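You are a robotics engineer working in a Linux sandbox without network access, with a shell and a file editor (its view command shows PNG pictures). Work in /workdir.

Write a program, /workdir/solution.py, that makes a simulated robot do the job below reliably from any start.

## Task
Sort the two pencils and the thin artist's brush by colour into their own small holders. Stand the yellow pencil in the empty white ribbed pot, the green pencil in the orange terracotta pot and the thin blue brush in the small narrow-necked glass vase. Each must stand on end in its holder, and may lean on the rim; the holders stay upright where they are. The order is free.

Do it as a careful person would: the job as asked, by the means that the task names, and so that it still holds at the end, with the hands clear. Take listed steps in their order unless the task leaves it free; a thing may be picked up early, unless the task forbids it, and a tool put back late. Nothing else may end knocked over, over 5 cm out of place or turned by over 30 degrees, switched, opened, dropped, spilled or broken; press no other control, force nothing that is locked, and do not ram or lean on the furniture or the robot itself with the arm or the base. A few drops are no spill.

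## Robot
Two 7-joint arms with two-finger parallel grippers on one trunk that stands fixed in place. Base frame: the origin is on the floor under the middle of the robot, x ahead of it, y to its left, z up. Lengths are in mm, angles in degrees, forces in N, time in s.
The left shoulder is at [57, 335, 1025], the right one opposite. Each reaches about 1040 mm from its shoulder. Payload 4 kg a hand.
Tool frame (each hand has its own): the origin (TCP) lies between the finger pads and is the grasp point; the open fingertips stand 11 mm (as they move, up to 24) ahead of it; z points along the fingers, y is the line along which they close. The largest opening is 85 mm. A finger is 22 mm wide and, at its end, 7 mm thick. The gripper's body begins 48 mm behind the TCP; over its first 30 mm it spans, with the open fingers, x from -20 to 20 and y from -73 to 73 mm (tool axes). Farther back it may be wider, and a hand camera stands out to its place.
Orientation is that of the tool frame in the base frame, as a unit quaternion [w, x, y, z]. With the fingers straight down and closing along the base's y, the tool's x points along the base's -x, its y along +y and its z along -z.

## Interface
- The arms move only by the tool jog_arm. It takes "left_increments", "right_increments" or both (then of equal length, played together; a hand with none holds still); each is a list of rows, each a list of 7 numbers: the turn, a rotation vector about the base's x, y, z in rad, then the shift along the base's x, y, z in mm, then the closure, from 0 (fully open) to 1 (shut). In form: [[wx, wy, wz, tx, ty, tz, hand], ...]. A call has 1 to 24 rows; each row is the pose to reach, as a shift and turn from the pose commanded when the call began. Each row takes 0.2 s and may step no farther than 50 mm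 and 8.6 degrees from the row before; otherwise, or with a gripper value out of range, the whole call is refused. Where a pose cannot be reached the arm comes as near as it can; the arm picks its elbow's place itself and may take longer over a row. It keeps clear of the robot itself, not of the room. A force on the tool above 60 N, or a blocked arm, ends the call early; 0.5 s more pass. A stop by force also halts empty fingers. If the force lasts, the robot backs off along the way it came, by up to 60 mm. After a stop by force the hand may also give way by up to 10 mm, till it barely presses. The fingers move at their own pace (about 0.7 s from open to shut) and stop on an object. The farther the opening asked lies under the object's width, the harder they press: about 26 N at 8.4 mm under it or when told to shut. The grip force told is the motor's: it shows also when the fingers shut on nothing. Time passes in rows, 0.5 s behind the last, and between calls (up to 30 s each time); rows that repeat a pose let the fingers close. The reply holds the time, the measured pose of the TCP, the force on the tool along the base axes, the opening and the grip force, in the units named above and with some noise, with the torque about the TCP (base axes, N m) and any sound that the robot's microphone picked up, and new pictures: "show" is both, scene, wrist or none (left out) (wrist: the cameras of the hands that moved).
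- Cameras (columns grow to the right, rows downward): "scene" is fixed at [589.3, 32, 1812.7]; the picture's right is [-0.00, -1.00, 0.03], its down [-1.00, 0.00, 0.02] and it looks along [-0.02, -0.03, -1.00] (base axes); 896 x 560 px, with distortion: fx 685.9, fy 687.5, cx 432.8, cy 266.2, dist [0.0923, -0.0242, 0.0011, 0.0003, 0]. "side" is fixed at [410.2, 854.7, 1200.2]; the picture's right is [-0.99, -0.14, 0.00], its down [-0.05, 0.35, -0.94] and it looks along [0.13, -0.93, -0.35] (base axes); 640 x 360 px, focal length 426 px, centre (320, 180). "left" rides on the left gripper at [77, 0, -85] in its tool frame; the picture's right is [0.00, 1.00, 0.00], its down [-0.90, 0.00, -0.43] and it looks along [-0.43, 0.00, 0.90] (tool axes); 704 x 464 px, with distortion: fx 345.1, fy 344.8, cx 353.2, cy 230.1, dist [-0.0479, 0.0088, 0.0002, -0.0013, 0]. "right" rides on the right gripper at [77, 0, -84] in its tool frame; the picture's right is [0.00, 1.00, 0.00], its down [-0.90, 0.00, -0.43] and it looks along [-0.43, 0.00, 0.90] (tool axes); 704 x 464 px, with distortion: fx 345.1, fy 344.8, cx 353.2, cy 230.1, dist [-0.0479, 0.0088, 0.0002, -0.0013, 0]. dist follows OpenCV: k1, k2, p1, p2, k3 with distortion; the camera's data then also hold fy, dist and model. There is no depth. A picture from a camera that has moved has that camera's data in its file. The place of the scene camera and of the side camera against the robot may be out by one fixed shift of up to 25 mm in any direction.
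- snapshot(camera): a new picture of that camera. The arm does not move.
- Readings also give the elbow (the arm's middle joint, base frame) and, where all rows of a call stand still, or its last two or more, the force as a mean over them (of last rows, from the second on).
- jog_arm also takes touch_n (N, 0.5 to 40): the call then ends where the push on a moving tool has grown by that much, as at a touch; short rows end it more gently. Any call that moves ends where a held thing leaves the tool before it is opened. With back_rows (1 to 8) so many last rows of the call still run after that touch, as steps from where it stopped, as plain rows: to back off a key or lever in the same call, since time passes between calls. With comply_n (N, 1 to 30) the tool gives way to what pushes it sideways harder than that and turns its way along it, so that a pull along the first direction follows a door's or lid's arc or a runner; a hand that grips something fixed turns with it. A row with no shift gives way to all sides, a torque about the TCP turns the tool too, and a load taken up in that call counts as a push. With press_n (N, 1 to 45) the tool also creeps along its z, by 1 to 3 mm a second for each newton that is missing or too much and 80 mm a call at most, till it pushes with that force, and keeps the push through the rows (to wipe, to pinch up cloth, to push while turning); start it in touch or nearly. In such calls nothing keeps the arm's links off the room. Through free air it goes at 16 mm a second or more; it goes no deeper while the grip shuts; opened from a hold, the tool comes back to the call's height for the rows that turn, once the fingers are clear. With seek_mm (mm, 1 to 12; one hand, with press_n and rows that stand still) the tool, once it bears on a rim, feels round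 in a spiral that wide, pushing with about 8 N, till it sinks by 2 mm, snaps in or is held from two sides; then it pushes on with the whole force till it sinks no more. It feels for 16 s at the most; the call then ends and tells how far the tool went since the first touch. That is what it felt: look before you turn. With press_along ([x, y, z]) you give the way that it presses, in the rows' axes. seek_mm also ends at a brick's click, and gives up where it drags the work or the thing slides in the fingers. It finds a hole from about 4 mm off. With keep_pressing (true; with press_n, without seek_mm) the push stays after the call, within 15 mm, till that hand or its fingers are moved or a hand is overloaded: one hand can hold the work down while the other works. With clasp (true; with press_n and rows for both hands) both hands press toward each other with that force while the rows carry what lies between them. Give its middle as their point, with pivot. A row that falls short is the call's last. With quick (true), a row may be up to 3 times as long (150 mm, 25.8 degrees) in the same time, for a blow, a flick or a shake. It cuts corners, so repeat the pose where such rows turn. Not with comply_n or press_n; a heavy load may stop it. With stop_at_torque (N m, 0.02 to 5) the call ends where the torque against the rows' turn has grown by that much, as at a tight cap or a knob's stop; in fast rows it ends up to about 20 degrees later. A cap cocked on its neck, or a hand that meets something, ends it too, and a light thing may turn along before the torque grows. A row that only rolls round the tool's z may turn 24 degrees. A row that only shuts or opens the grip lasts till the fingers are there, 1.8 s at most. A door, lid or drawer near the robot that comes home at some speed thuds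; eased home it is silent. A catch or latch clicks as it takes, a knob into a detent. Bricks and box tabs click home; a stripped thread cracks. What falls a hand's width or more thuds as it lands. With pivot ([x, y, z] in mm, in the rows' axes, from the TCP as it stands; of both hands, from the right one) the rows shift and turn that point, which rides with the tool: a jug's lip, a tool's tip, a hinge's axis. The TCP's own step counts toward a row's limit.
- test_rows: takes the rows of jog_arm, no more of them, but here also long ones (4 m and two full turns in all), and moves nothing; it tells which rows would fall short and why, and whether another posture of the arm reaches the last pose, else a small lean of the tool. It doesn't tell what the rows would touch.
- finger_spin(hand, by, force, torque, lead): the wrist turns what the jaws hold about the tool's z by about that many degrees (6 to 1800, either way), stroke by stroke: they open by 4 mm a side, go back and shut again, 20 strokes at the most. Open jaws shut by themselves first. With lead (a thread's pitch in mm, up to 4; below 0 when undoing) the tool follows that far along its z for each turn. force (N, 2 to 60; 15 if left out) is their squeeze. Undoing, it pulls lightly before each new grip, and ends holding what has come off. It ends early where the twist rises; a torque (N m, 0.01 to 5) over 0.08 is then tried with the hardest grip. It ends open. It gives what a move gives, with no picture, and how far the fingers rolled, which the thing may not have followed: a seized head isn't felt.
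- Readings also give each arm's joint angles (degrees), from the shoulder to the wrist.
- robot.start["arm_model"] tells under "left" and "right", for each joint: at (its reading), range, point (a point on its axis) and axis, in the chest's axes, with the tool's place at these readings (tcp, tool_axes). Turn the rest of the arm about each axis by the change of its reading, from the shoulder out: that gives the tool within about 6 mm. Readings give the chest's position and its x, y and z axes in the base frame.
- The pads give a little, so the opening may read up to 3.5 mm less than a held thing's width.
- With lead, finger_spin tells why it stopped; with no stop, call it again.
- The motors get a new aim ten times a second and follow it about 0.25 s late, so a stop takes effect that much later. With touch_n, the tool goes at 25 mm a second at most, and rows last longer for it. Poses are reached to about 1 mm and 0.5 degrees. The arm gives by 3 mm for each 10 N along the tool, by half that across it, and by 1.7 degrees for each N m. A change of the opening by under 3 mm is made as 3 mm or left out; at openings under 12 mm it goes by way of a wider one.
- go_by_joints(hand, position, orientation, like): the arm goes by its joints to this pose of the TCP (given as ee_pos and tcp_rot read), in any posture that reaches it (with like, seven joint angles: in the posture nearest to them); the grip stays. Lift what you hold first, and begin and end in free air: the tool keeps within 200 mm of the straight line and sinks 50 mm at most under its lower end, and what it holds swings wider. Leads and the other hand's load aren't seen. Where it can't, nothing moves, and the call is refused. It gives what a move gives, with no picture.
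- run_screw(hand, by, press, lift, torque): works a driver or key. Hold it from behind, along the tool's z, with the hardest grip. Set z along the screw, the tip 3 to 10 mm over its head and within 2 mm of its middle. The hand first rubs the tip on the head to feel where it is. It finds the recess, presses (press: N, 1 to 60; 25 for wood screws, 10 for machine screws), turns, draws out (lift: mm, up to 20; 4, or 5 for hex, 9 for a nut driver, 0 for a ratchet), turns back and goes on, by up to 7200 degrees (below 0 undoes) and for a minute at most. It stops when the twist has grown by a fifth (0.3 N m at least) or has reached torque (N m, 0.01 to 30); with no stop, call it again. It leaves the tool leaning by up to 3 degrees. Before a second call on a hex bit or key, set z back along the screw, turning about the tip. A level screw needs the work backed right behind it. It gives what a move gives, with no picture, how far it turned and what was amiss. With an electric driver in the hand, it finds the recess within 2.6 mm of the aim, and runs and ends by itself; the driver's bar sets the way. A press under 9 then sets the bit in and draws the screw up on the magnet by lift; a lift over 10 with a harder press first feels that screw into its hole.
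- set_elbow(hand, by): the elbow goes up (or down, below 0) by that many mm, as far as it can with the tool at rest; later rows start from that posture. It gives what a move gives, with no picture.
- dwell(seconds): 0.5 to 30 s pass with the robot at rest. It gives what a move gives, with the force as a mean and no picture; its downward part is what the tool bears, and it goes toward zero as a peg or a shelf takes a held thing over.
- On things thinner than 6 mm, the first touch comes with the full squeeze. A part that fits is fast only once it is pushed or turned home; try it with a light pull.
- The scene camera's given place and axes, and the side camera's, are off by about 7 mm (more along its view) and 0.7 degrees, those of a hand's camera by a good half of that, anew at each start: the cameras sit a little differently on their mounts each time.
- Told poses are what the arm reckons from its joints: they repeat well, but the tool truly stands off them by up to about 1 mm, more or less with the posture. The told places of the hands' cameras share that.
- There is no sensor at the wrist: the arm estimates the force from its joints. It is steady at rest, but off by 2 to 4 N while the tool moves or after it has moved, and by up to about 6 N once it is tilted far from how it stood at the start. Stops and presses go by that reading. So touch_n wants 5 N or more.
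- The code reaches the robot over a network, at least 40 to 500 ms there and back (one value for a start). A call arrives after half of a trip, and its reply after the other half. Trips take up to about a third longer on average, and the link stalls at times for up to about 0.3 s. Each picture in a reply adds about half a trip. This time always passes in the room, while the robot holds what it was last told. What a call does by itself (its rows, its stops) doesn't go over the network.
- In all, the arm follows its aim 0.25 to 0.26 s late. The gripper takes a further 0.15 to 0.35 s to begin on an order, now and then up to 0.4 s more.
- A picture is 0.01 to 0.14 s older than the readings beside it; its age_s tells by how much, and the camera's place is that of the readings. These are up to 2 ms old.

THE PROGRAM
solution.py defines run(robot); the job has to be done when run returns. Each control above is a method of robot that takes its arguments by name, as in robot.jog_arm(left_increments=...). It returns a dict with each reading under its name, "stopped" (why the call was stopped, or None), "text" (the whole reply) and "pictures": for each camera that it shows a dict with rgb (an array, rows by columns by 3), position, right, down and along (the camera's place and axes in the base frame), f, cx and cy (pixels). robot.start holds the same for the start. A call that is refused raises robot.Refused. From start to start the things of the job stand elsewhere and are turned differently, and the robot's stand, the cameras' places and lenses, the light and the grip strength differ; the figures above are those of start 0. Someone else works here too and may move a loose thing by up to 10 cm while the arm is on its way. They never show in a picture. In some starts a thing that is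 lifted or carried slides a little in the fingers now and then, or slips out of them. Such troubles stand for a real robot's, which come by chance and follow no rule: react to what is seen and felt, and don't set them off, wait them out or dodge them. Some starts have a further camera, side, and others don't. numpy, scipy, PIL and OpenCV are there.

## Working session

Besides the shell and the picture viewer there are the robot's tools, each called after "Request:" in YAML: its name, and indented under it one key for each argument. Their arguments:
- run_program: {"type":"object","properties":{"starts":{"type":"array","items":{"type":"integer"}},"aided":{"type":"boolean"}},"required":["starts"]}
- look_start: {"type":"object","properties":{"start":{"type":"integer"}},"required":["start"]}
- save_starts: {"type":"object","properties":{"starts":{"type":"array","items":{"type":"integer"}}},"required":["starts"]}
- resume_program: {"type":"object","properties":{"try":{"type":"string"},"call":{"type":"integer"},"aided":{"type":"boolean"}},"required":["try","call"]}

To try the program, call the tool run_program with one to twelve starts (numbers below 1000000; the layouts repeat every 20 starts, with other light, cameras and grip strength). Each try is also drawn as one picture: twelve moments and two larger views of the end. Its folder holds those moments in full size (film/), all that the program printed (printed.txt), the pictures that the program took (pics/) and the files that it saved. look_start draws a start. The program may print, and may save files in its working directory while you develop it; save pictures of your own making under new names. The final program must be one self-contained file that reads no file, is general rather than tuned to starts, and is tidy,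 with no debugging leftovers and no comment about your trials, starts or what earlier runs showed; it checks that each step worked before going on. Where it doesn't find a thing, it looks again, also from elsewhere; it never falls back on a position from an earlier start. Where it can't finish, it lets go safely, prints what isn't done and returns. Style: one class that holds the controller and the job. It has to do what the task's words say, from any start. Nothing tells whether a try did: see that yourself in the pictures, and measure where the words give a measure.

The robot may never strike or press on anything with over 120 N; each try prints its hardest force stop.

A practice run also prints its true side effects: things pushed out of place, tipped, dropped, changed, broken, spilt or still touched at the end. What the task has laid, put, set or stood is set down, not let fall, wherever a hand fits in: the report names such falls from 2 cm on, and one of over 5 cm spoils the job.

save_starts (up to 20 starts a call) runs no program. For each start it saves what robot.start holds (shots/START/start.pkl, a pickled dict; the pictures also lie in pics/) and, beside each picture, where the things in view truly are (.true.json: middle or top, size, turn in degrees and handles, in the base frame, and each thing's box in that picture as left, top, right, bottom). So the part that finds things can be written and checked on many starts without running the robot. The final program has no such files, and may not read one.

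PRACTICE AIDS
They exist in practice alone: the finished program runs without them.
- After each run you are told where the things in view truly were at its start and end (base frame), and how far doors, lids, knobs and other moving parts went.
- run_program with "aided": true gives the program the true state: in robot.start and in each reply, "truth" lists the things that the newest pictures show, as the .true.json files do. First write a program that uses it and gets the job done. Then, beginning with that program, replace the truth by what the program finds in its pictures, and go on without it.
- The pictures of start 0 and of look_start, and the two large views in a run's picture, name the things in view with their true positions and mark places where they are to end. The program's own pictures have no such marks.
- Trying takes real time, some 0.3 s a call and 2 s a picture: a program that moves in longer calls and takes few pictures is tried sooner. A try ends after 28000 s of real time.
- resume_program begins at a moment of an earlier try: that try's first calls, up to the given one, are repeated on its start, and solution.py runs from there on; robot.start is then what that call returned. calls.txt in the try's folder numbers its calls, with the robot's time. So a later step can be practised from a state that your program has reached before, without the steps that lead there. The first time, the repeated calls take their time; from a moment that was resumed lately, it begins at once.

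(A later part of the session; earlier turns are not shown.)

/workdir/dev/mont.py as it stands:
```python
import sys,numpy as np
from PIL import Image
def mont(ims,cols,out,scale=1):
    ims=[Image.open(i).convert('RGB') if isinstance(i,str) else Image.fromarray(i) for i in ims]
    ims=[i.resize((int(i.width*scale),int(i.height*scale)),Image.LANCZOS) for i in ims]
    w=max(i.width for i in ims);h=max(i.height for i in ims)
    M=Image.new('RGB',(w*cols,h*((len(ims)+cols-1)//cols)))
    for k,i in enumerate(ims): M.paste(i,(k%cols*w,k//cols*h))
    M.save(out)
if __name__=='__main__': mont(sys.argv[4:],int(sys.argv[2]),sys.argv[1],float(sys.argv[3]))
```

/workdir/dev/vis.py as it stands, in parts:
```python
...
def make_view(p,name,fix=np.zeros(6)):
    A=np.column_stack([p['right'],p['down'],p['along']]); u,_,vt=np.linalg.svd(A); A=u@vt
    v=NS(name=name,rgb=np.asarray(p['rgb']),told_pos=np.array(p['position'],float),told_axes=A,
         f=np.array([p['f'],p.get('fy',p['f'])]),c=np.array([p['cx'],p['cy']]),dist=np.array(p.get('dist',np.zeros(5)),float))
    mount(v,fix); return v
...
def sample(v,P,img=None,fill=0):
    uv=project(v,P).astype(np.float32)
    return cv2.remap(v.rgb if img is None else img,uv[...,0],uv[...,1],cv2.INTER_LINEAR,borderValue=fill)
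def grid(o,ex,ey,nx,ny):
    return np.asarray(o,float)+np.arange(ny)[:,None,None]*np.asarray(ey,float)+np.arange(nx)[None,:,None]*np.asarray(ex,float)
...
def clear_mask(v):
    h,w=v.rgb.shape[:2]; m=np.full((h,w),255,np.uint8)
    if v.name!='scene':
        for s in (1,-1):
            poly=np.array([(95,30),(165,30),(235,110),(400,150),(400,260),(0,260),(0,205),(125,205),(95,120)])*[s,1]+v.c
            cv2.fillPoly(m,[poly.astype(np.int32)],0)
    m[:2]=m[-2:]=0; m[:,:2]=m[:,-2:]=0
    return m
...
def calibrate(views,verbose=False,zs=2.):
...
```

View /workdir/v.png

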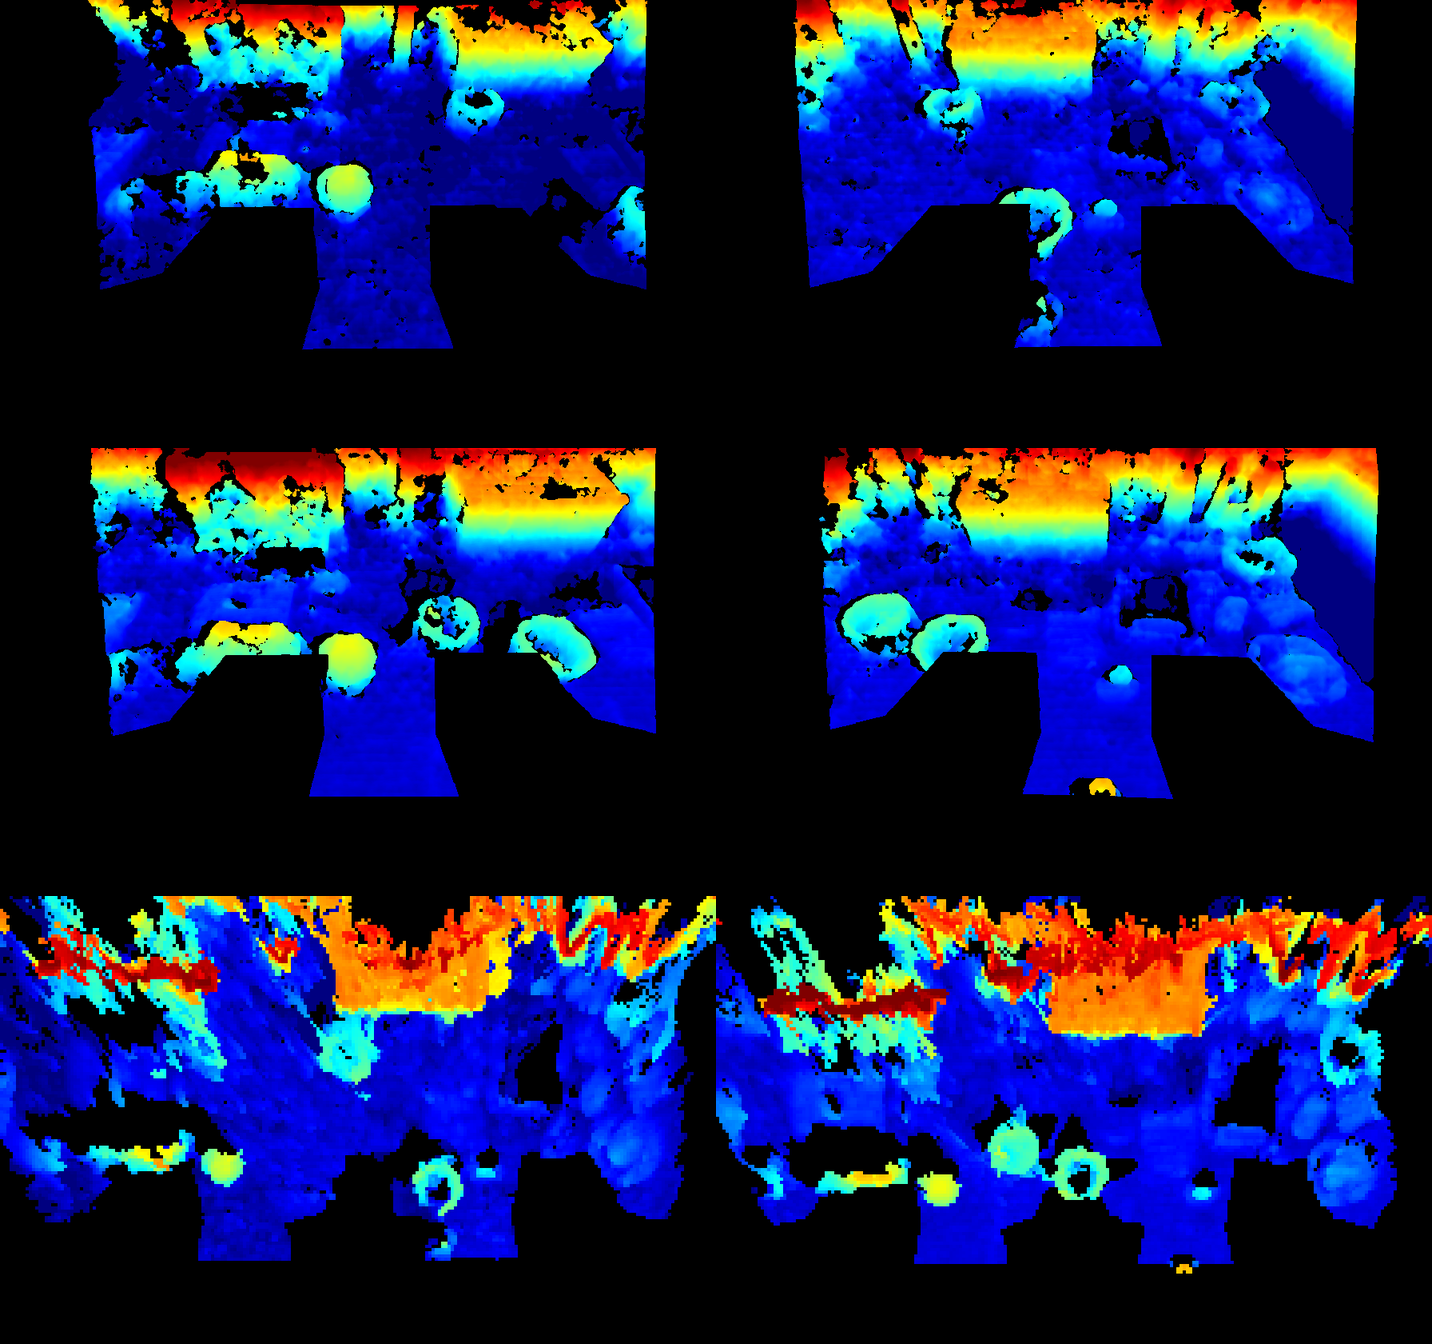

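```bash
cd /workdir; cat > dev/data.py <<'E'
import pickle,json,glob,numpy as np
def load(s):
    st=pickle.load(open(f'/workdir/shots/{s}/start.pkl','rb')); T={}
    for f in glob.glob(f'/workdir/shots/{s}/pics/*.true.json'):
        for t in json.load(open(f))['things']: T[(t['name'],tuple(t.get('centre',t.get('top'))))]=t
    return st,named(list(T.values()))
def named(T):
    o={}
    P=sorted([t for t in T if t['name']=='pencil'],key=lambda t:-t['centre'][1])
    if len(P)==2: o['yellow'],o['green']=P
    for t in T:
        if t['name']=='art brush': o['blue']=t
        if t['name']=='ribbed pot': o['white']=np.array(t['centre'][:2])
        if t['name']=='spare pot': o['terracotta']=np.array(t['top'][:2])
        if t['name']=='bud vase': o['vase']=np.array(t.get('top',t.get('centre'))[:2])
    return o
E
python3 - <<'E'
import pickle,sys,time; sys.path.insert(0,'dev')
from vis import *
from data import *
from mont import mont
np.set_printoptions(suppress=True,linewidth=200,precision=2)
W=[]
for s in range(20):
    st,T=load(s)
    for c in ('scene','left','right'):
        v=make_view(st['pictures'][c],c)
        G=grid((450,-400,760),(0,4,0),(4,0,0),200,60)
        im=sample(v,G); ok=sample(v,G,clear_mask(v))==255
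        m=np.median(im[ok],0); W.append([m[1],m[0]/m[1],m[2]/m[1]])
W=np.array(W); print(W.min(0),W.mean(0),W.max(0))
out=[]
for s in (18,11):
    L=pickle.load(open(f'runs/003_start{s}/log.pkl','rb'))
    V=[make_view(p,p['name']) for p in L[:14]]; calibrate(V); _,T=load(s)
    for k in ('yellow','green','blue'):
      for i in ((0,3,4,13) if k!='blue' else (1,8,9,13)):
        t=T[k]; a=np.radians(t['yaw']); ex=np.array([np.cos(a),np.sin(a),0]); ey=np.array([-ex[1],ex[0],0]); r=.3
        im=sample(V[i],grid(np.array(t['centre'])-ex*120-ey*12,ex*r,ey*r,800,80))
        for x in range(-120,120,10): cv2.line(im,(int((x+120)/r),0),(int((x+120)/r),8 if x%50 else 18),(255,255,255))
        cv2.line(im,(0,40),(15,40),(255,255,255));cv2.line(im,(785,40),(800,40),(255,255,255))
        out.append(im)
mont([out[i//2+12*(i%2)] for i in range(24)],2,'v.png')
for s in (18,):
    v=V[13]
    o=[]
    for k,z in (('white',853),('terracotta',858),('vase',910)):
        r=.3 if k!='vase' else .1
        for i in ((13,4,10) if k!='vase' else (13,1,8)):
            im=sample(V[i],grid((T[k][0]-240*r,T[k][1]-240*r,z),(0,r,0),(r,0,0),480,480))
            for x in range(-200,201,100): cv2.line(im,(240+x,235),(240+x,245),(0,255,0)); cv2.line(im,(235,240+x),(245,240+x),(0,255,0))
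            o.append(im)
mont(o,3,'w.png',.8)
E
```

```text
[86.    1.25  0.53] [110.18   1.42   0.62] [145.     1.53   0.73]
```

View /workdir/v.png

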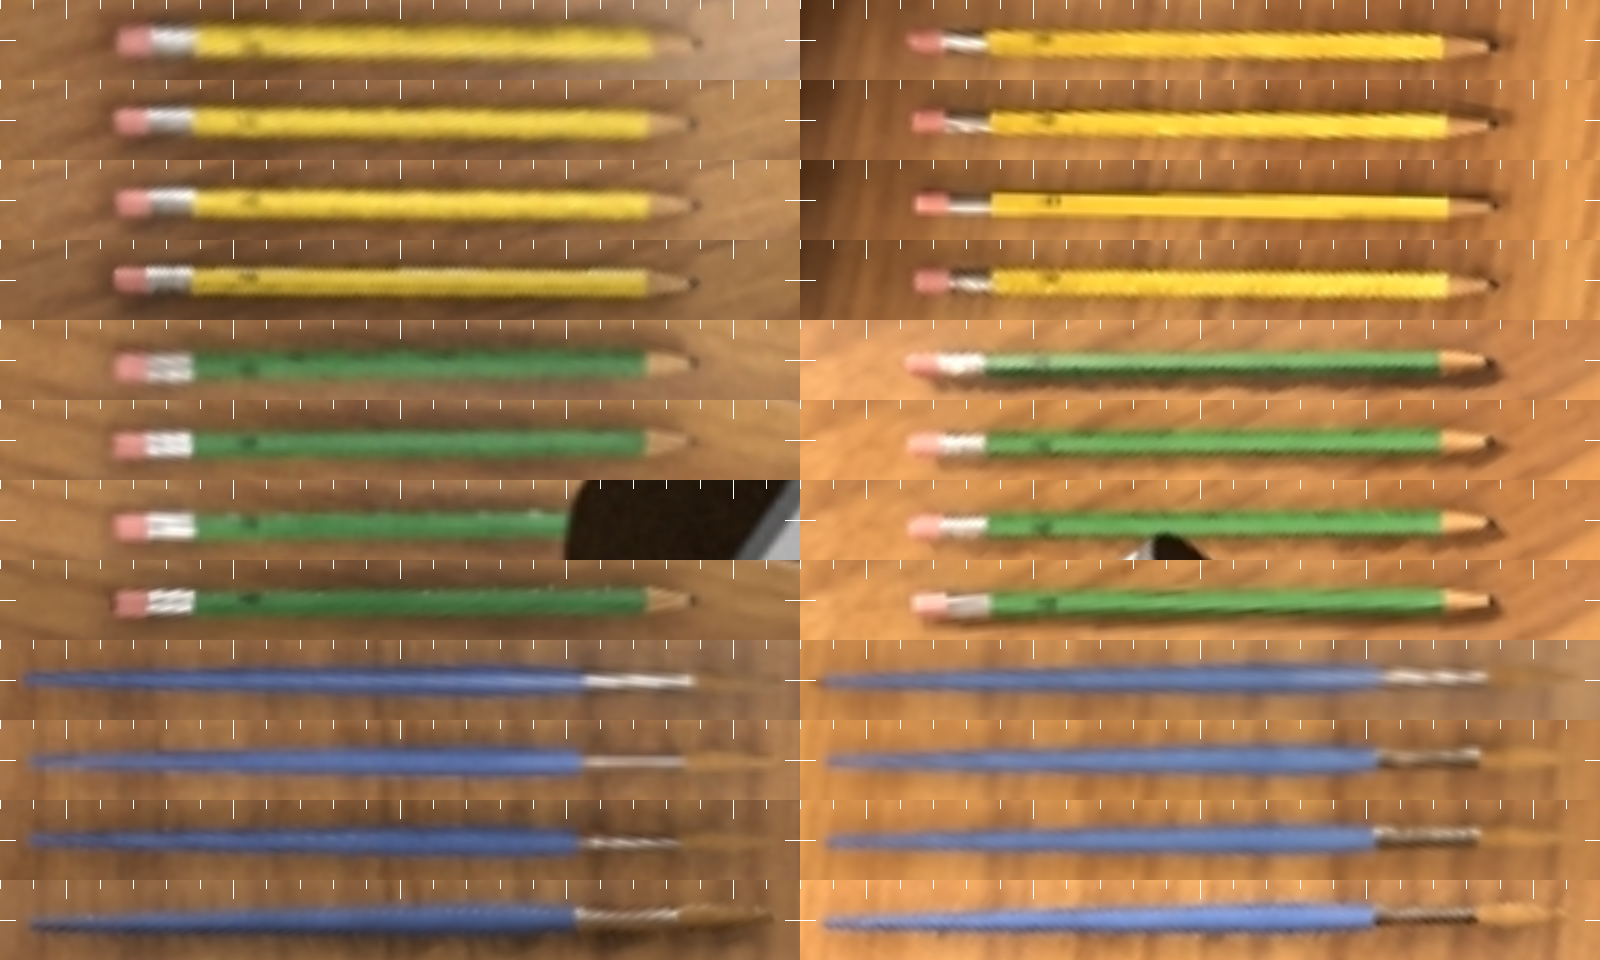

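View /workdir/w.png

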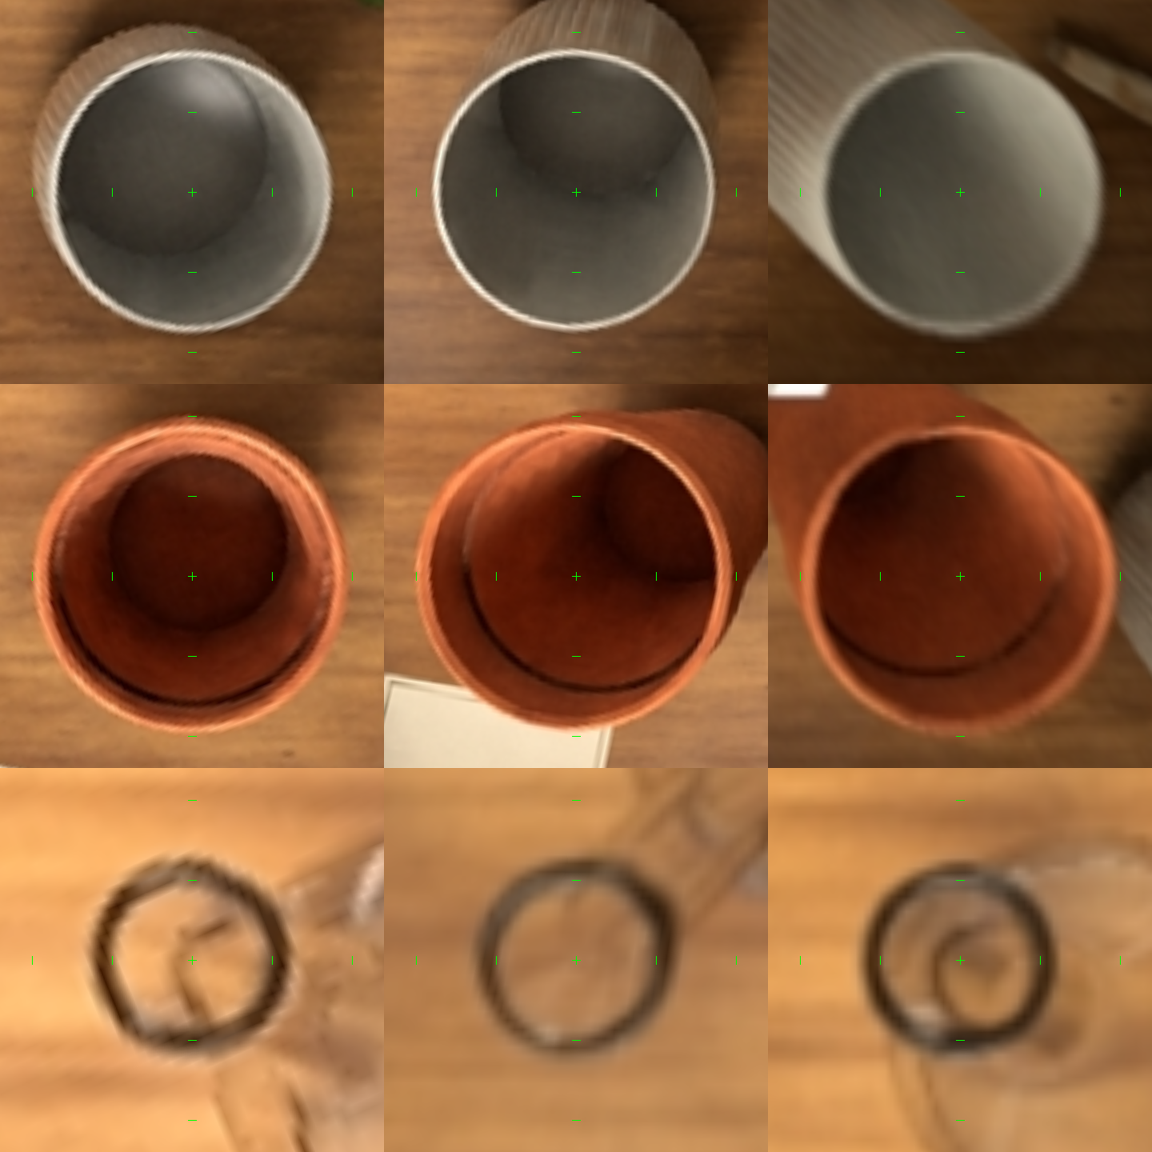

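```bash
cd /workdir; cat > dev/p1_head.py <<'E'
"""Stand two pencils and an artist's brush in their holders.

The three cameras are calibrated against each other on the grain of the table, and stereo
pairs from the hands give a map of the clutter. One hand pinches a stick near its upper end
and turns it upright over the holder; the other hand's camera measures how the stick sits in
the fingers and where the mouth is, while the stick is lowered and set down.

Lengths are in mm and angles in degrees, in the base frame unless said otherwise.
"""
from types import SimpleNamespace as Record

import cv2
import numpy as np
from scipy import ndimage
from scipy.optimize import least_squares
from scipy.spatial.transform import Rotation

TABLE = 760.0
UP = np.array([0.0, 0.0, 1.0])
SIDE = {"left": 1, "right": -1}
OTHER = {"left": "right", "right": "left"}
CAMERAS = ("left", "right", "scene")
FULL_OPENING = 85.0
FINGERTIP = 24.0
PAD_HALF = 11.0
CELL = 8.0
ROOM_CORNER = np.array([200.0, -1000.0, 720.0])
ROOM_CELLS = (160, 250, 100)

# Holders: heights of rim and floor, radius of the rim's ridge, and the outline as stacked
# cylinders (radius, top), empty and with a stick standing in it.
WHITE_POT = dict(name="white ribbed pot", rim=852.0, floor=769.0, ring=51.0, tint="grey",
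                 empty=[(56, 853)], filled=[(56, 853), (100, 935)])
CLAY_POT = dict(name="terracotta pot", rim=857.0, floor=767.0, ring=56.0, tint="clay",
                empty=[(59, 858)], filled=[(59, 858), (100, 935)])
VASE = dict(name="glass vase", rim=909.0, floor=772.0, ring=10.8, tint=None,
            empty=[(35, 815), (24, 845), (13, 910)], filled=[(35, 815), (24, 845), (25, 1000)])

# Sticks: whole length, the painted part and the place of the grip, all measured from the
# blunt end (the eraser, or the tail of the handle).
PENCIL = dict(length=174.0, paint=(24.0, 160.0), radius=3.8, grip=146.0, reversible=True)
BRUSH = dict(length=224.0, paint=(0.0, 164.5), radius=4.6, grip=160.0, reversible=False)
JOBS = [(dict(PENCIL, name="yellow pencil", tint="yellow"), WHITE_POT),
        (dict(PENCIL, name="green pencil", tint="green"), CLAY_POT),
        (dict(BRUSH, name="blue brush", tint="blue"), VASE)]


# ---------------------------------------------------------------------------- geometry

def unit(v):
    v = np.asarray(v, float)
    return v / np.maximum(np.linalg.norm(v, axis=-1, keepdims=True), 1e-9)


def turn(axis, degrees):
    """Rotation matrices about one axis, for one angle or an array of them."""
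    x, y, z = unit(axis)
    k = np.array([[0, -z, y], [z, 0, -x], [-y, x, 0]])
    a = np.radians(degrees)[..., None, None]
    return np.eye(3) + np.sin(a) * k + (1 - np.cos(a)) * (k @ k)


def heading(degrees):
    a = np.radians(degrees)
    return np.array([np.cos(a), np.sin(a), 0.0])


def bearing(v):
    return np.degrees(np.arctan2(v[..., 1], v[..., 0]))


def wrap(degrees):
    return (degrees + 180) % 360 - 180


def angle_between(a, b):
    return float(np.degrees(np.arccos(np.clip(unit(a) @ unit(b), -1, 1))))


def hand_axes(yaw, pitch):
    """Tool axes with the camera's side toward yaw and the fingers raised from straight down
    toward that side by pitch."""
    return turn(UP, yaw) @ turn([0, -1, 0], pitch) @ np.diag([1.0, -1.0, -1.0])


def hand_spheres(opening):
    """Spheres (x, y, z, radius) in the tool frame that cover the hand; the fingers come first."""
    fingers = [(0, s * (opening / 2 + 6), z, 12) for s in (1, -1) for z in (12, -4, -20)]
    links = [(0, s * y, z, 18) for s in (1, -1)
             for y, z in ((34 + opening / 4, -48), (52 + opening / 12, -70), (26, -85))]
    rest = [(0, 0, -62, 22), (0, 0, -125, 41), (-40, 0, -106, 29), (79, 0, -105, 22),
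            (52, 0, -120, 14), (56, 24, -157, 27), (56, -24, -157, 27), (0, 0, -175, 43),
            (0, 0, -215, 43), (0, 0, -255, 47), (0, 0, -310, 68)]
    return np.array(fingers + links + rest, float)


def grid(origin, across, down, columns, rows):
    return (np.asarray(origin, float) + np.arange(rows)[:, None, None] * np.asarray(down, float)
            + np.arange(columns)[None, :, None] * np.asarray(across, float))


def level_grid(corner, size, z, step):
    """Points of a level rectangle: rows run along x, columns along y."""
    return grid((corner[0], corner[1], z), (0, step, 0), (step, 0, 0),
                int(size[1] / step) + 1, int(size[0] / step) + 1)


# ---------------------------------------------------------------------------- kinematics

def make_arm(model, chest, chest_axes):
    arm = Record(at=np.array(model["at"]), limits=np.array(model["range"]),
                 points=chest + np.array(model["point"]) @ chest_axes,
                 axes=np.array(model["axis"]) @ chest_axes,
                 tcp=chest + np.array(model["tcp"]) @ chest_axes,
                 tool=Rotation.from_matrix((np.array(model["tool_axes"]) @ chest_axes).T).as_matrix())
    tcp, arm.upright_tool, points, axes = forward(arm, np.zeros(7))
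    arm.signs = np.sign(axes[:, 1] + axes[:, 2])
    arm.shoulder = np.array([points[0, 0], points[0, 1], points[1, 2]])
    arm.lengths = np.diff([points[1, 2], points[3, 2], points[5, 2], tcp[2]])
    return arm


def forward(arm, q):
    """Tool position and axes, and each joint's point and axis, for joint angles (..., 7)."""
    rot = np.broadcast_to(np.eye(3), q.shape[:-1] + (3, 3))
    shift = np.zeros(q.shape[:-1] + (3,))
    points, axes = [], []
    for i in range(7):
        points.append(rot @ arm.points[i] + shift)
        axes.append(rot @ arm.axes[i])
        rot = rot @ turn(arm.axes[i], q[..., i] - arm.at[i])
        shift = points[-1] - rot @ arm.points[i]
    return rot @ arm.tcp + shift, rot @ arm.tool, np.stack(points, -2), np.stack(axes, -2)


def postures(arm, p, rot):
    """Joint angles (n, k, 7), elbows (n, k, 3) and costs (n, k) of k postures for n poses.

    The small side offsets of the links are left out. The cost is infinite out of reach, and
    grows near the joints' ends and as the elbow swings away from the top."""
    upper, fore, hand = arm.lengths
    swivel, back, flip = (a.ravel() for a in np.meshgrid(np.arange(-60, 61, 15), (0, 1), (0, 1)))
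    line = (p - hand * rot[:, :, 2] - arm.shoulder)[:, None]
    span = np.linalg.norm(line, axis=-1, keepdims=True)
    way = line / span
    along = (span ** 2 + upper ** 2 - fore ** 2) / (2 * span)
    top = unit(UP - way * way[..., 2:])
    a = np.radians(swivel)[:, None]
    elbow = way * along + np.sqrt(np.maximum(upper ** 2 - along ** 2, 0)) * (
        top * np.cos(a) + np.cross(way, top) * np.sin(a))
    frame, q = np.eye(3), []
    for link, other_way in ((elbow, back), (line - elbow, 0), (rot[:, None, :, 2], flip)):
        local = (unit(link)[..., None, :] @ frame)[..., 0, :]
        q.append(wrap(bearing(local) + 180 * other_way))
        q.append(np.degrees(np.arccos(np.clip(local[..., 2], -1, 1))) * (1 - 2 * other_way))
        frame = frame @ turn(UP, q[-2]) @ turn([0, 1, 0], q[-1])
    rest = np.swapaxes(frame, -1, -2) @ (rot @ arm.upright_tool.T)[:, None]
    q = np.stack(q + [bearing(rest[..., 0])], -1) * arm.signs
    margin = np.minimum(q - arm.limits[:, 0], arm.limits[:, 1] - q)
    cost = ((np.maximum(22 - margin, 0) / 10) ** 2).sum(-1) + (swivel / 50) ** 2
    cost += (q[..., 2] / 120) ** 2 + (q[..., 0] / 150) ** 2 + (q[..., 4] / 200) ** 2
    cost[(margin.min(-1) < 4) | (along[..., 0] > upper) | (span[..., 0] > upper + fore)] = np.inf
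    return q, arm.shoulder + elbow, cost


def refine(arm, q, p, rot):
    """Joint angles near q that reach the pose with the full model of the arm."""
    for _ in range(6):
        tcp, tool, points, axes = forward(arm, q)
        error = np.r_[p - tcp, 300 * Rotation.from_matrix(rot @ tool.T).as_rotvec()]
        jac = np.vstack([np.cross(axes, tcp - points).T, 300 * axes.T])
        q = q + np.degrees(jac.T @ np.linalg.solve(jac @ jac.T + 100 * np.eye(6), error))
        q = np.clip(q, arm.limits[:, 0] + 1, arm.limits[:, 1] - 1)
    return q


def arm_spheres(arm, p, rot, elbow, opening):
    """Centres (..., s, 3) and radii (s) of spheres that cover the hand and the arm."""
    hand = hand_spheres(opening)
    centres = p[..., None, :] + hand[:, :3] @ np.swapaxes(rot, -1, -2)
    wrist, elbow = centres[..., -1:, :], elbow[..., None, :]
    t = np.array([0.25, 0.5, 0.75, 1.0])[:, None]
    links = [wrist + t * (elbow - wrist), elbow + t * (arm.shoulder - elbow)]
    return (np.concatenate([centres] + links, -2),
            np.r_[hand[:, 3], 52, 52, 58, 72, 62, 58, 58, 70])
E
cat > dev/p2_cam.py <<'E'


# ---------------------------------------------------------------------------- cameras

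def make_view(picture, camera):
    axes = np.column_stack([picture["right"], picture["down"], picture["along"]])
    view = Record(camera=camera, rgb=np.ascontiguousarray(picture["rgb"], dtype=np.uint8),
                  told_position=np.array(picture["position"], float),
                  told_axes=Rotation.from_matrix(axes).as_matrix(),
                  focal=np.array([picture["f"], picture.get("fy", picture["f"])]),
                  centre=np.array([picture["cx"], picture["cy"]]),
                  dist=np.array(picture.get("dist", np.zeros(5)), float))
    view.clear = np.zeros(view.rgb.shape[:2], np.uint8)
    view.clear[2:-2, 2:-2] = 255
    if camera != "scene":
        finger = np.array([(95, 30), (165, 30), (235, 110), (400, 150), (400, 260), (0, 260),
                           (0, 205), (125, 205), (95, 120)])
        for side in (1, -1):
            cv2.fillPoly(view.clear, [(finger * (side, 1) + view.centre).astype(np.int32)], 0)
    mount(view, np.zeros(6))
    return view


def mount(view, error):
    """Correct the camera's told place by a shift and a turn in its own axes."""
    view.position = view.told_position + view.told_axes @ error[:3]
    view.axes = view.told_axes @ Rotation.from_rotvec(np.radians(error[3:6])).as_matrix()


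def project(view, points):
    local = (np.asarray(points, float) - view.position) @ view.axes
    depth = np.maximum(local[..., 2], 1e-3)
    x, y = local[..., 0] / depth, local[..., 1] / depth
    outside = x * x + y * y > 2.2
    r2 = np.minimum(x * x + y * y, 2.2)
    k1, k2, p1, p2, k3 = view.dist
    gain = 1 + r2 * (k1 + r2 * (k2 + r2 * k3))
    pixels = np.stack([x * gain + 2 * p1 * x * y + p2 * (r2 + 2 * x * x),
                       y * gain + 2 * p2 * x * y + p1 * (r2 + 2 * y * y)], -1)
    return np.where(outside[..., None], -1e4, pixels * view.focal + view.centre)


def sample(view, points, image):
    """The image's values at a grid of points in the room, and where the camera sees them."""
    pixels = project(view, points).astype(np.float32)
    values = cv2.remap(image, pixels, None, cv2.INTER_LINEAR, borderMode=cv2.BORDER_REPLICATE)
    return values, cv2.remap(view.clear, pixels, None, cv2.INTER_NEAREST) > 0


def footprint(view, points):
    """Length on a level plane that one pixel covers at these points."""
    sight = view.position - points
    return (sight ** 2).sum(-1) / np.maximum(sight[..., 2], 1) / view.focal[0]


def log_grey(view):
    return np.log(cv2.cvtColor(view.rgb, cv2.COLOR_RGB2GRAY).astype(np.float32) + 12)


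def grain_map(view, points):
    grey, seen = sample(view, points, log_grey(view))
    grain = cv2.GaussianBlur(grey, (0, 0), 1) - cv2.GaussianBlur(grey, (0, 0), 5)
    return np.clip(grain, -0.08, 0.08), seen & (footprint(view, points) < 3.6)


def match_grain(first, second, reach, spacing, half=20):
    """Cells of the first map, and how far off (in cells) the second shows the same grain."""
    both = cv2.erode((first[1] & second[1]).astype(np.uint8), np.ones((2 * half + 13,) * 2, np.uint8))
    wide = half + reach
    cells, offsets = [], []
    for r in range(wide, both.shape[0] - wide, spacing):
        for c in range(wide, both.shape[1] - wide, spacing):
            if not both[r, c]:
                continue
            score = cv2.matchTemplate(second[0][r - wide:r + wide + 1, c - wide:c + wide + 1],
                                      first[0][r - half:r + half + 1, c - half:c + half + 1],
                                      cv2.TM_CCOEFF_NORMED)
            peak = find_peak(score, sharpness=0.006)
            if peak is not None and score.max() > 0.6:
                cells.append((r, c))
                offsets.append(peak - reach)
    return np.array(cells), np.array(offsets)


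def find_peak(score, sharpness=0.0):
    """Row and column of a map's highest point, between cells; None if blunt or at the edge."""
    r, c = np.unravel_index(np.argmax(score), score.shape)
    if not (0 < r < score.shape[0] - 1 and 0 < c < score.shape[1] - 1):
        return None
    n = score[r - 1:r + 2, c - 1:c + 2].astype(float)
    slope = np.array([n[2, 1] - n[0, 1], n[1, 2] - n[1, 0]]) / 2
    mixed = (n[2, 2] + n[0, 0] - n[0, 2] - n[2, 0]) / 4
    bend = np.array([[n[2, 1] + n[0, 1] - 2 * n[1, 1], mixed],
                     [mixed, n[1, 2] + n[1, 0] - 2 * n[1, 1]]])
    if np.linalg.eigvalsh(bend)[1] >= -sharpness:
        return None
    return np.array([r, c]) - np.clip(np.linalg.solve(bend, slope), -1, 1)


def calibrate(views):
    """Mounting errors of the cameras that make all views agree on the table's grain, and the
    typical disagreement that is left."""
    step = 1.25
    points = level_grid((300, -700), (850, 1400), TABLE, step)
    spread = np.array([3, 3, 3, 0.4, 0.4, 0.4] * 2 + [15, 15, 15, 0.8, 0.8, 0.8])
    errors, pairs = np.zeros(18), []

    def apply(errors):
        for view in views:
            mount(view, errors.reshape(3, 6)[CAMERAS.index(view.camera)])

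    def hit(view, rays):
        rays = rays @ view.axes.T
        return view.position[:2] + rays[:, :2] * (TABLE - view.position[2]) / rays[:, 2:]

    def gaps(errors):
        apply(errors)
        return [hit(a, rays_a) - hit(b, rays_b) for a, rays_a, b, rays_b in pairs]

    for reach, spacing, scales in ((40, 48, (20, 8, 3, 1.5)), (5, 30, (1.5, 1.0))):
        apply(errors)
        maps, pairs = [grain_map(view, points) for view in views], []
        for i, a in enumerate(views):
            for j, b in enumerate(views[:i]):
                cells, offsets = match_grain(maps[i], maps[j], reach, spacing)
                if len(cells) >= 6:
                    here = points[cells[:, 0], cells[:, 1]]
                    there = here + np.pad(offsets * step, ((0, 0), (0, 1)))
                    pairs.append((a, (here - a.position) @ a.axes, b, (there - b.position) @ b.axes))
        if len(pairs) < 6:
            return errors.reshape(3, 6), np.inf
        for scale in scales:
            weights = [1 / (1 + (g ** 2).sum(1, keepdims=True) / scale ** 2) for g in gaps(errors)]
            weights = [w * min(1, np.sqrt(8 / (w ** 2).sum())) for w in weights]
            errors = least_squares(
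                lambda e: np.concatenate([(g * w).ravel() for g, w in zip(gaps(e), weights)]
                                         + [e / spread]), errors, method="lm").x
    return errors.reshape(3, 6), np.median(np.linalg.norm(np.vstack(gaps(errors)), axis=1))


def stereo_points(a, b):
    """Points of the room from two pictures taken side by side."""
    if (b.position - a.position) @ a.axes[:, 0] < 0:
        a, b = b, a
    base, focal, widest = np.linalg.norm(b.position - a.position), a.focal[0], 96
    across = unit(b.position - a.position)
    down = unit(np.cross(a.axes[:, 2], across))
    rows, columns = a.clear.shape
    rays = grid(np.cross(across, down) - (across * (columns / 2 + widest) + down * rows / 2) / focal,
                across / focal, down / focal, columns + 2 * widest, rows)
    images, seen = zip(*(sample(v, v.position + 500 * rays,
                                cv2.GaussianBlur(np.uint8(np.sqrt(v.rgb * 255.0)), (0, 0), 0.7))
                         for v in (a, b)))
    seen = [ndimage.minimum_filter(s, 9) for s in seen]
    matcher = cv2.StereoSGBM_create(0, widest, 7, P1=600, P2=2400, disp12MaxDiff=1,
                                    uniquenessRatio=12, speckleWindowSize=120, speckleRange=1,
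                                    mode=cv2.STEREO_SGBM_MODE_HH)
    shift = matcher.compute(*images) / 16.0
    mirrored = matcher.compute(*(np.ascontiguousarray(i[:, ::-1]) for i in images[::-1]))[:, ::-1] / 16.0
    r, c = np.indices(shift.shape)
    c = np.clip(np.round(c - shift).astype(int), 0, c.max())
    good = (shift > 8) & seen[0] & seen[1][r, c] & (np.abs(mirrored[r, c] - shift) < 1)
    shift, rays = shift[good], rays[good]
    excess = shift - focal * base * rays[:, 2] / (TABLE - a.position[2])
    if (np.abs(excess) < 2).sum() > 2000:
        bias = np.median(excess[np.abs(excess) < 2])
        shift -= np.median(excess[np.abs(excess - bias) < 0.6])
    return a.position + rays * (focal * base / shift)[:, None]
E
cat dev/p1_head.py dev/p2_cam.py > dev/lib.py
python3 - <<'E'
import sys,time; sys.path.insert(0,'dev')
from lib import *
from data import load
np.set_printoptions(suppress=True,linewidth=200,precision=1)
st,T=load(0)
for h in SIDE:
    arm=make_arm(st['arm_model'][h],np.array(st['chest position']),np.array(st['chest axes']))
    print(arm.signs,arm.shoulder,arm.lengths,arm.upright_tool.round(2).tolist())
    s=SIDE[h]
    for p,y,pt in (((500,200*s,1130),-90*s,35),((500,190*s,1180),0,42),((600,220*s,1230),0,78),((380,520*s,1150),-20*s,35),((1000,29,1030),-18*s,70)):
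        p=np.array(p,float);R=hand_axes(y,pt)
        q,e,c=postures(arm,p[None],R[None]); k=c[0].argmin()
        q2=refine(arm,q[0,k],p,R); f=forward(arm,q[0,k]); f2=forward(arm,q2)
        print(q[0,k],c[0,k].round(2),f[0]-p,np.abs(f[1]-R).max().round(3),q2,f2[0]-p,e[0,k],f2[2][3])
E
```

```text
[-1.  1.  1.  1.  1.  1.  1.] [  60.2  330.  1024.7] [420.7 314.4 309.5] [[-1.0, 0.0, 0.0], [-0.0, -1.0, -0.0], [0.0, -0.0, 1.0]]
[ -6.2  18.1   0.   79.4 -34.8  87.4  99.3] 0.03 [ 0.  -1.3  0.2] 0.0 [ -6.3  18.1   0.   79.4 -34.8  87.4  99.5] [-0.  0.  0.] [ 190.1  344.  1424.6] [ 189.5  349.7 1424.6]
[ 31.   -5.6   0.  101.7  27.   49.5 -42.4] 0.06 [-0.8 -1.1 -0.2] 0.0 [ 30.9  -5.6   0.2 101.7  26.8  49.4 -42.1] [-0. -0. -0.] [  25.   351.1 1443.4] [  27.7  355.7 1443.4]
[ 24.9  -2.    0.  120.6 -59.4 -28.6  50.5] 0.12 [-0.5 -1.2  0.2] 0.0 [ 24.8  -2.    0.2 120.7 -59.  -28.4  50.2] [-0. -0.  0.] [  47.   336.1 1445.2] [  49.2  341.  1445.2]
[-58.6  -2.4   0.  100.  -35.2  77.3  85. ] 0.18 [ 1.  -0.8  0.1] 0.0 [-58.7  -2.4   0.1 100.1 -35.2  77.4  85.2] [-0.  0.  0.] [  50.8  314.7 1445.1] [  46.3  317.5 1445.1]
[17.7 66.7  0.  33.4 -1.9  9.9  2. ] 0.01 [-0.5 -1.4 -0. ] 0.0 [17.5 66.7 -0.2 33.4 -1.8  9.9  2.2] [-0. -0.  0.] [ 428.4  212.8 1191. ] [ 430.4  219.  1191. ]
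[ 1.  1. -1.  1. -1.  1. -1.] [  60.  -330.  1024.7] [420.7 314.3 309.5] [[-1.0, -0.0, -0.0], [0.0, -1.0, -0.0], [-0.0, -0.0, 1.0]]
[ -6.2  18.1  -0.   79.4 -34.8  87.4  99.3] 0.03 [0.2 1.2 0.2] 0.0 [ -6.3  18.1   0.   79.4 -34.8  87.4  99.5] [ 0.  0. -0.] [ 190.2 -344.1 1424.6] [ 189.5 -349.7 1424.6]
[ 31.   -5.6  -0.  101.7  27.   49.5 -42.4] 0.06 [-0.7  1.1 -0.2] 0.0 [ 30.9  -5.6   0.2 101.6  26.8  49.4 -42. ] [-0.  0. -0.] [  25.  -351.1 1443.5] [  27.8 -355.6 1443.5]
[ 24.9  -1.9  -0.  120.6 -59.4 -28.6  50.5] 0.12 [-0.4  1.1  0.3] 0.0 [ 24.8  -1.9   0.1 120.7 -59.  -28.4  50.2] [-0.  0.  0.] [  47.1 -336.  1445.2] [  49.3 -340.8 1445.2]
[-58.6  -2.4  -0.  100.  -35.2  77.2  85. ] 0.18 [1.1 0.6 0.2] 0.0 [-58.7  -2.4   0.1 100.1 -35.2  77.3  85.2] [-0.  0. -0.] [  50.8 -314.8 1445.1] [  46.2 -317.5 1445.1]
[ 22.1  72.8   0.   19.7  12.5  18.  -13.3] 0.21 [-0.4  1.1 -0.1] 0.0 [ 22.   72.8  -0.2  19.7  12.5  18.  -13.1] [-0. -0. -0.] [ 432.4 -178.9 1149.4] [ 434.7 -184.7 1149.4]
```

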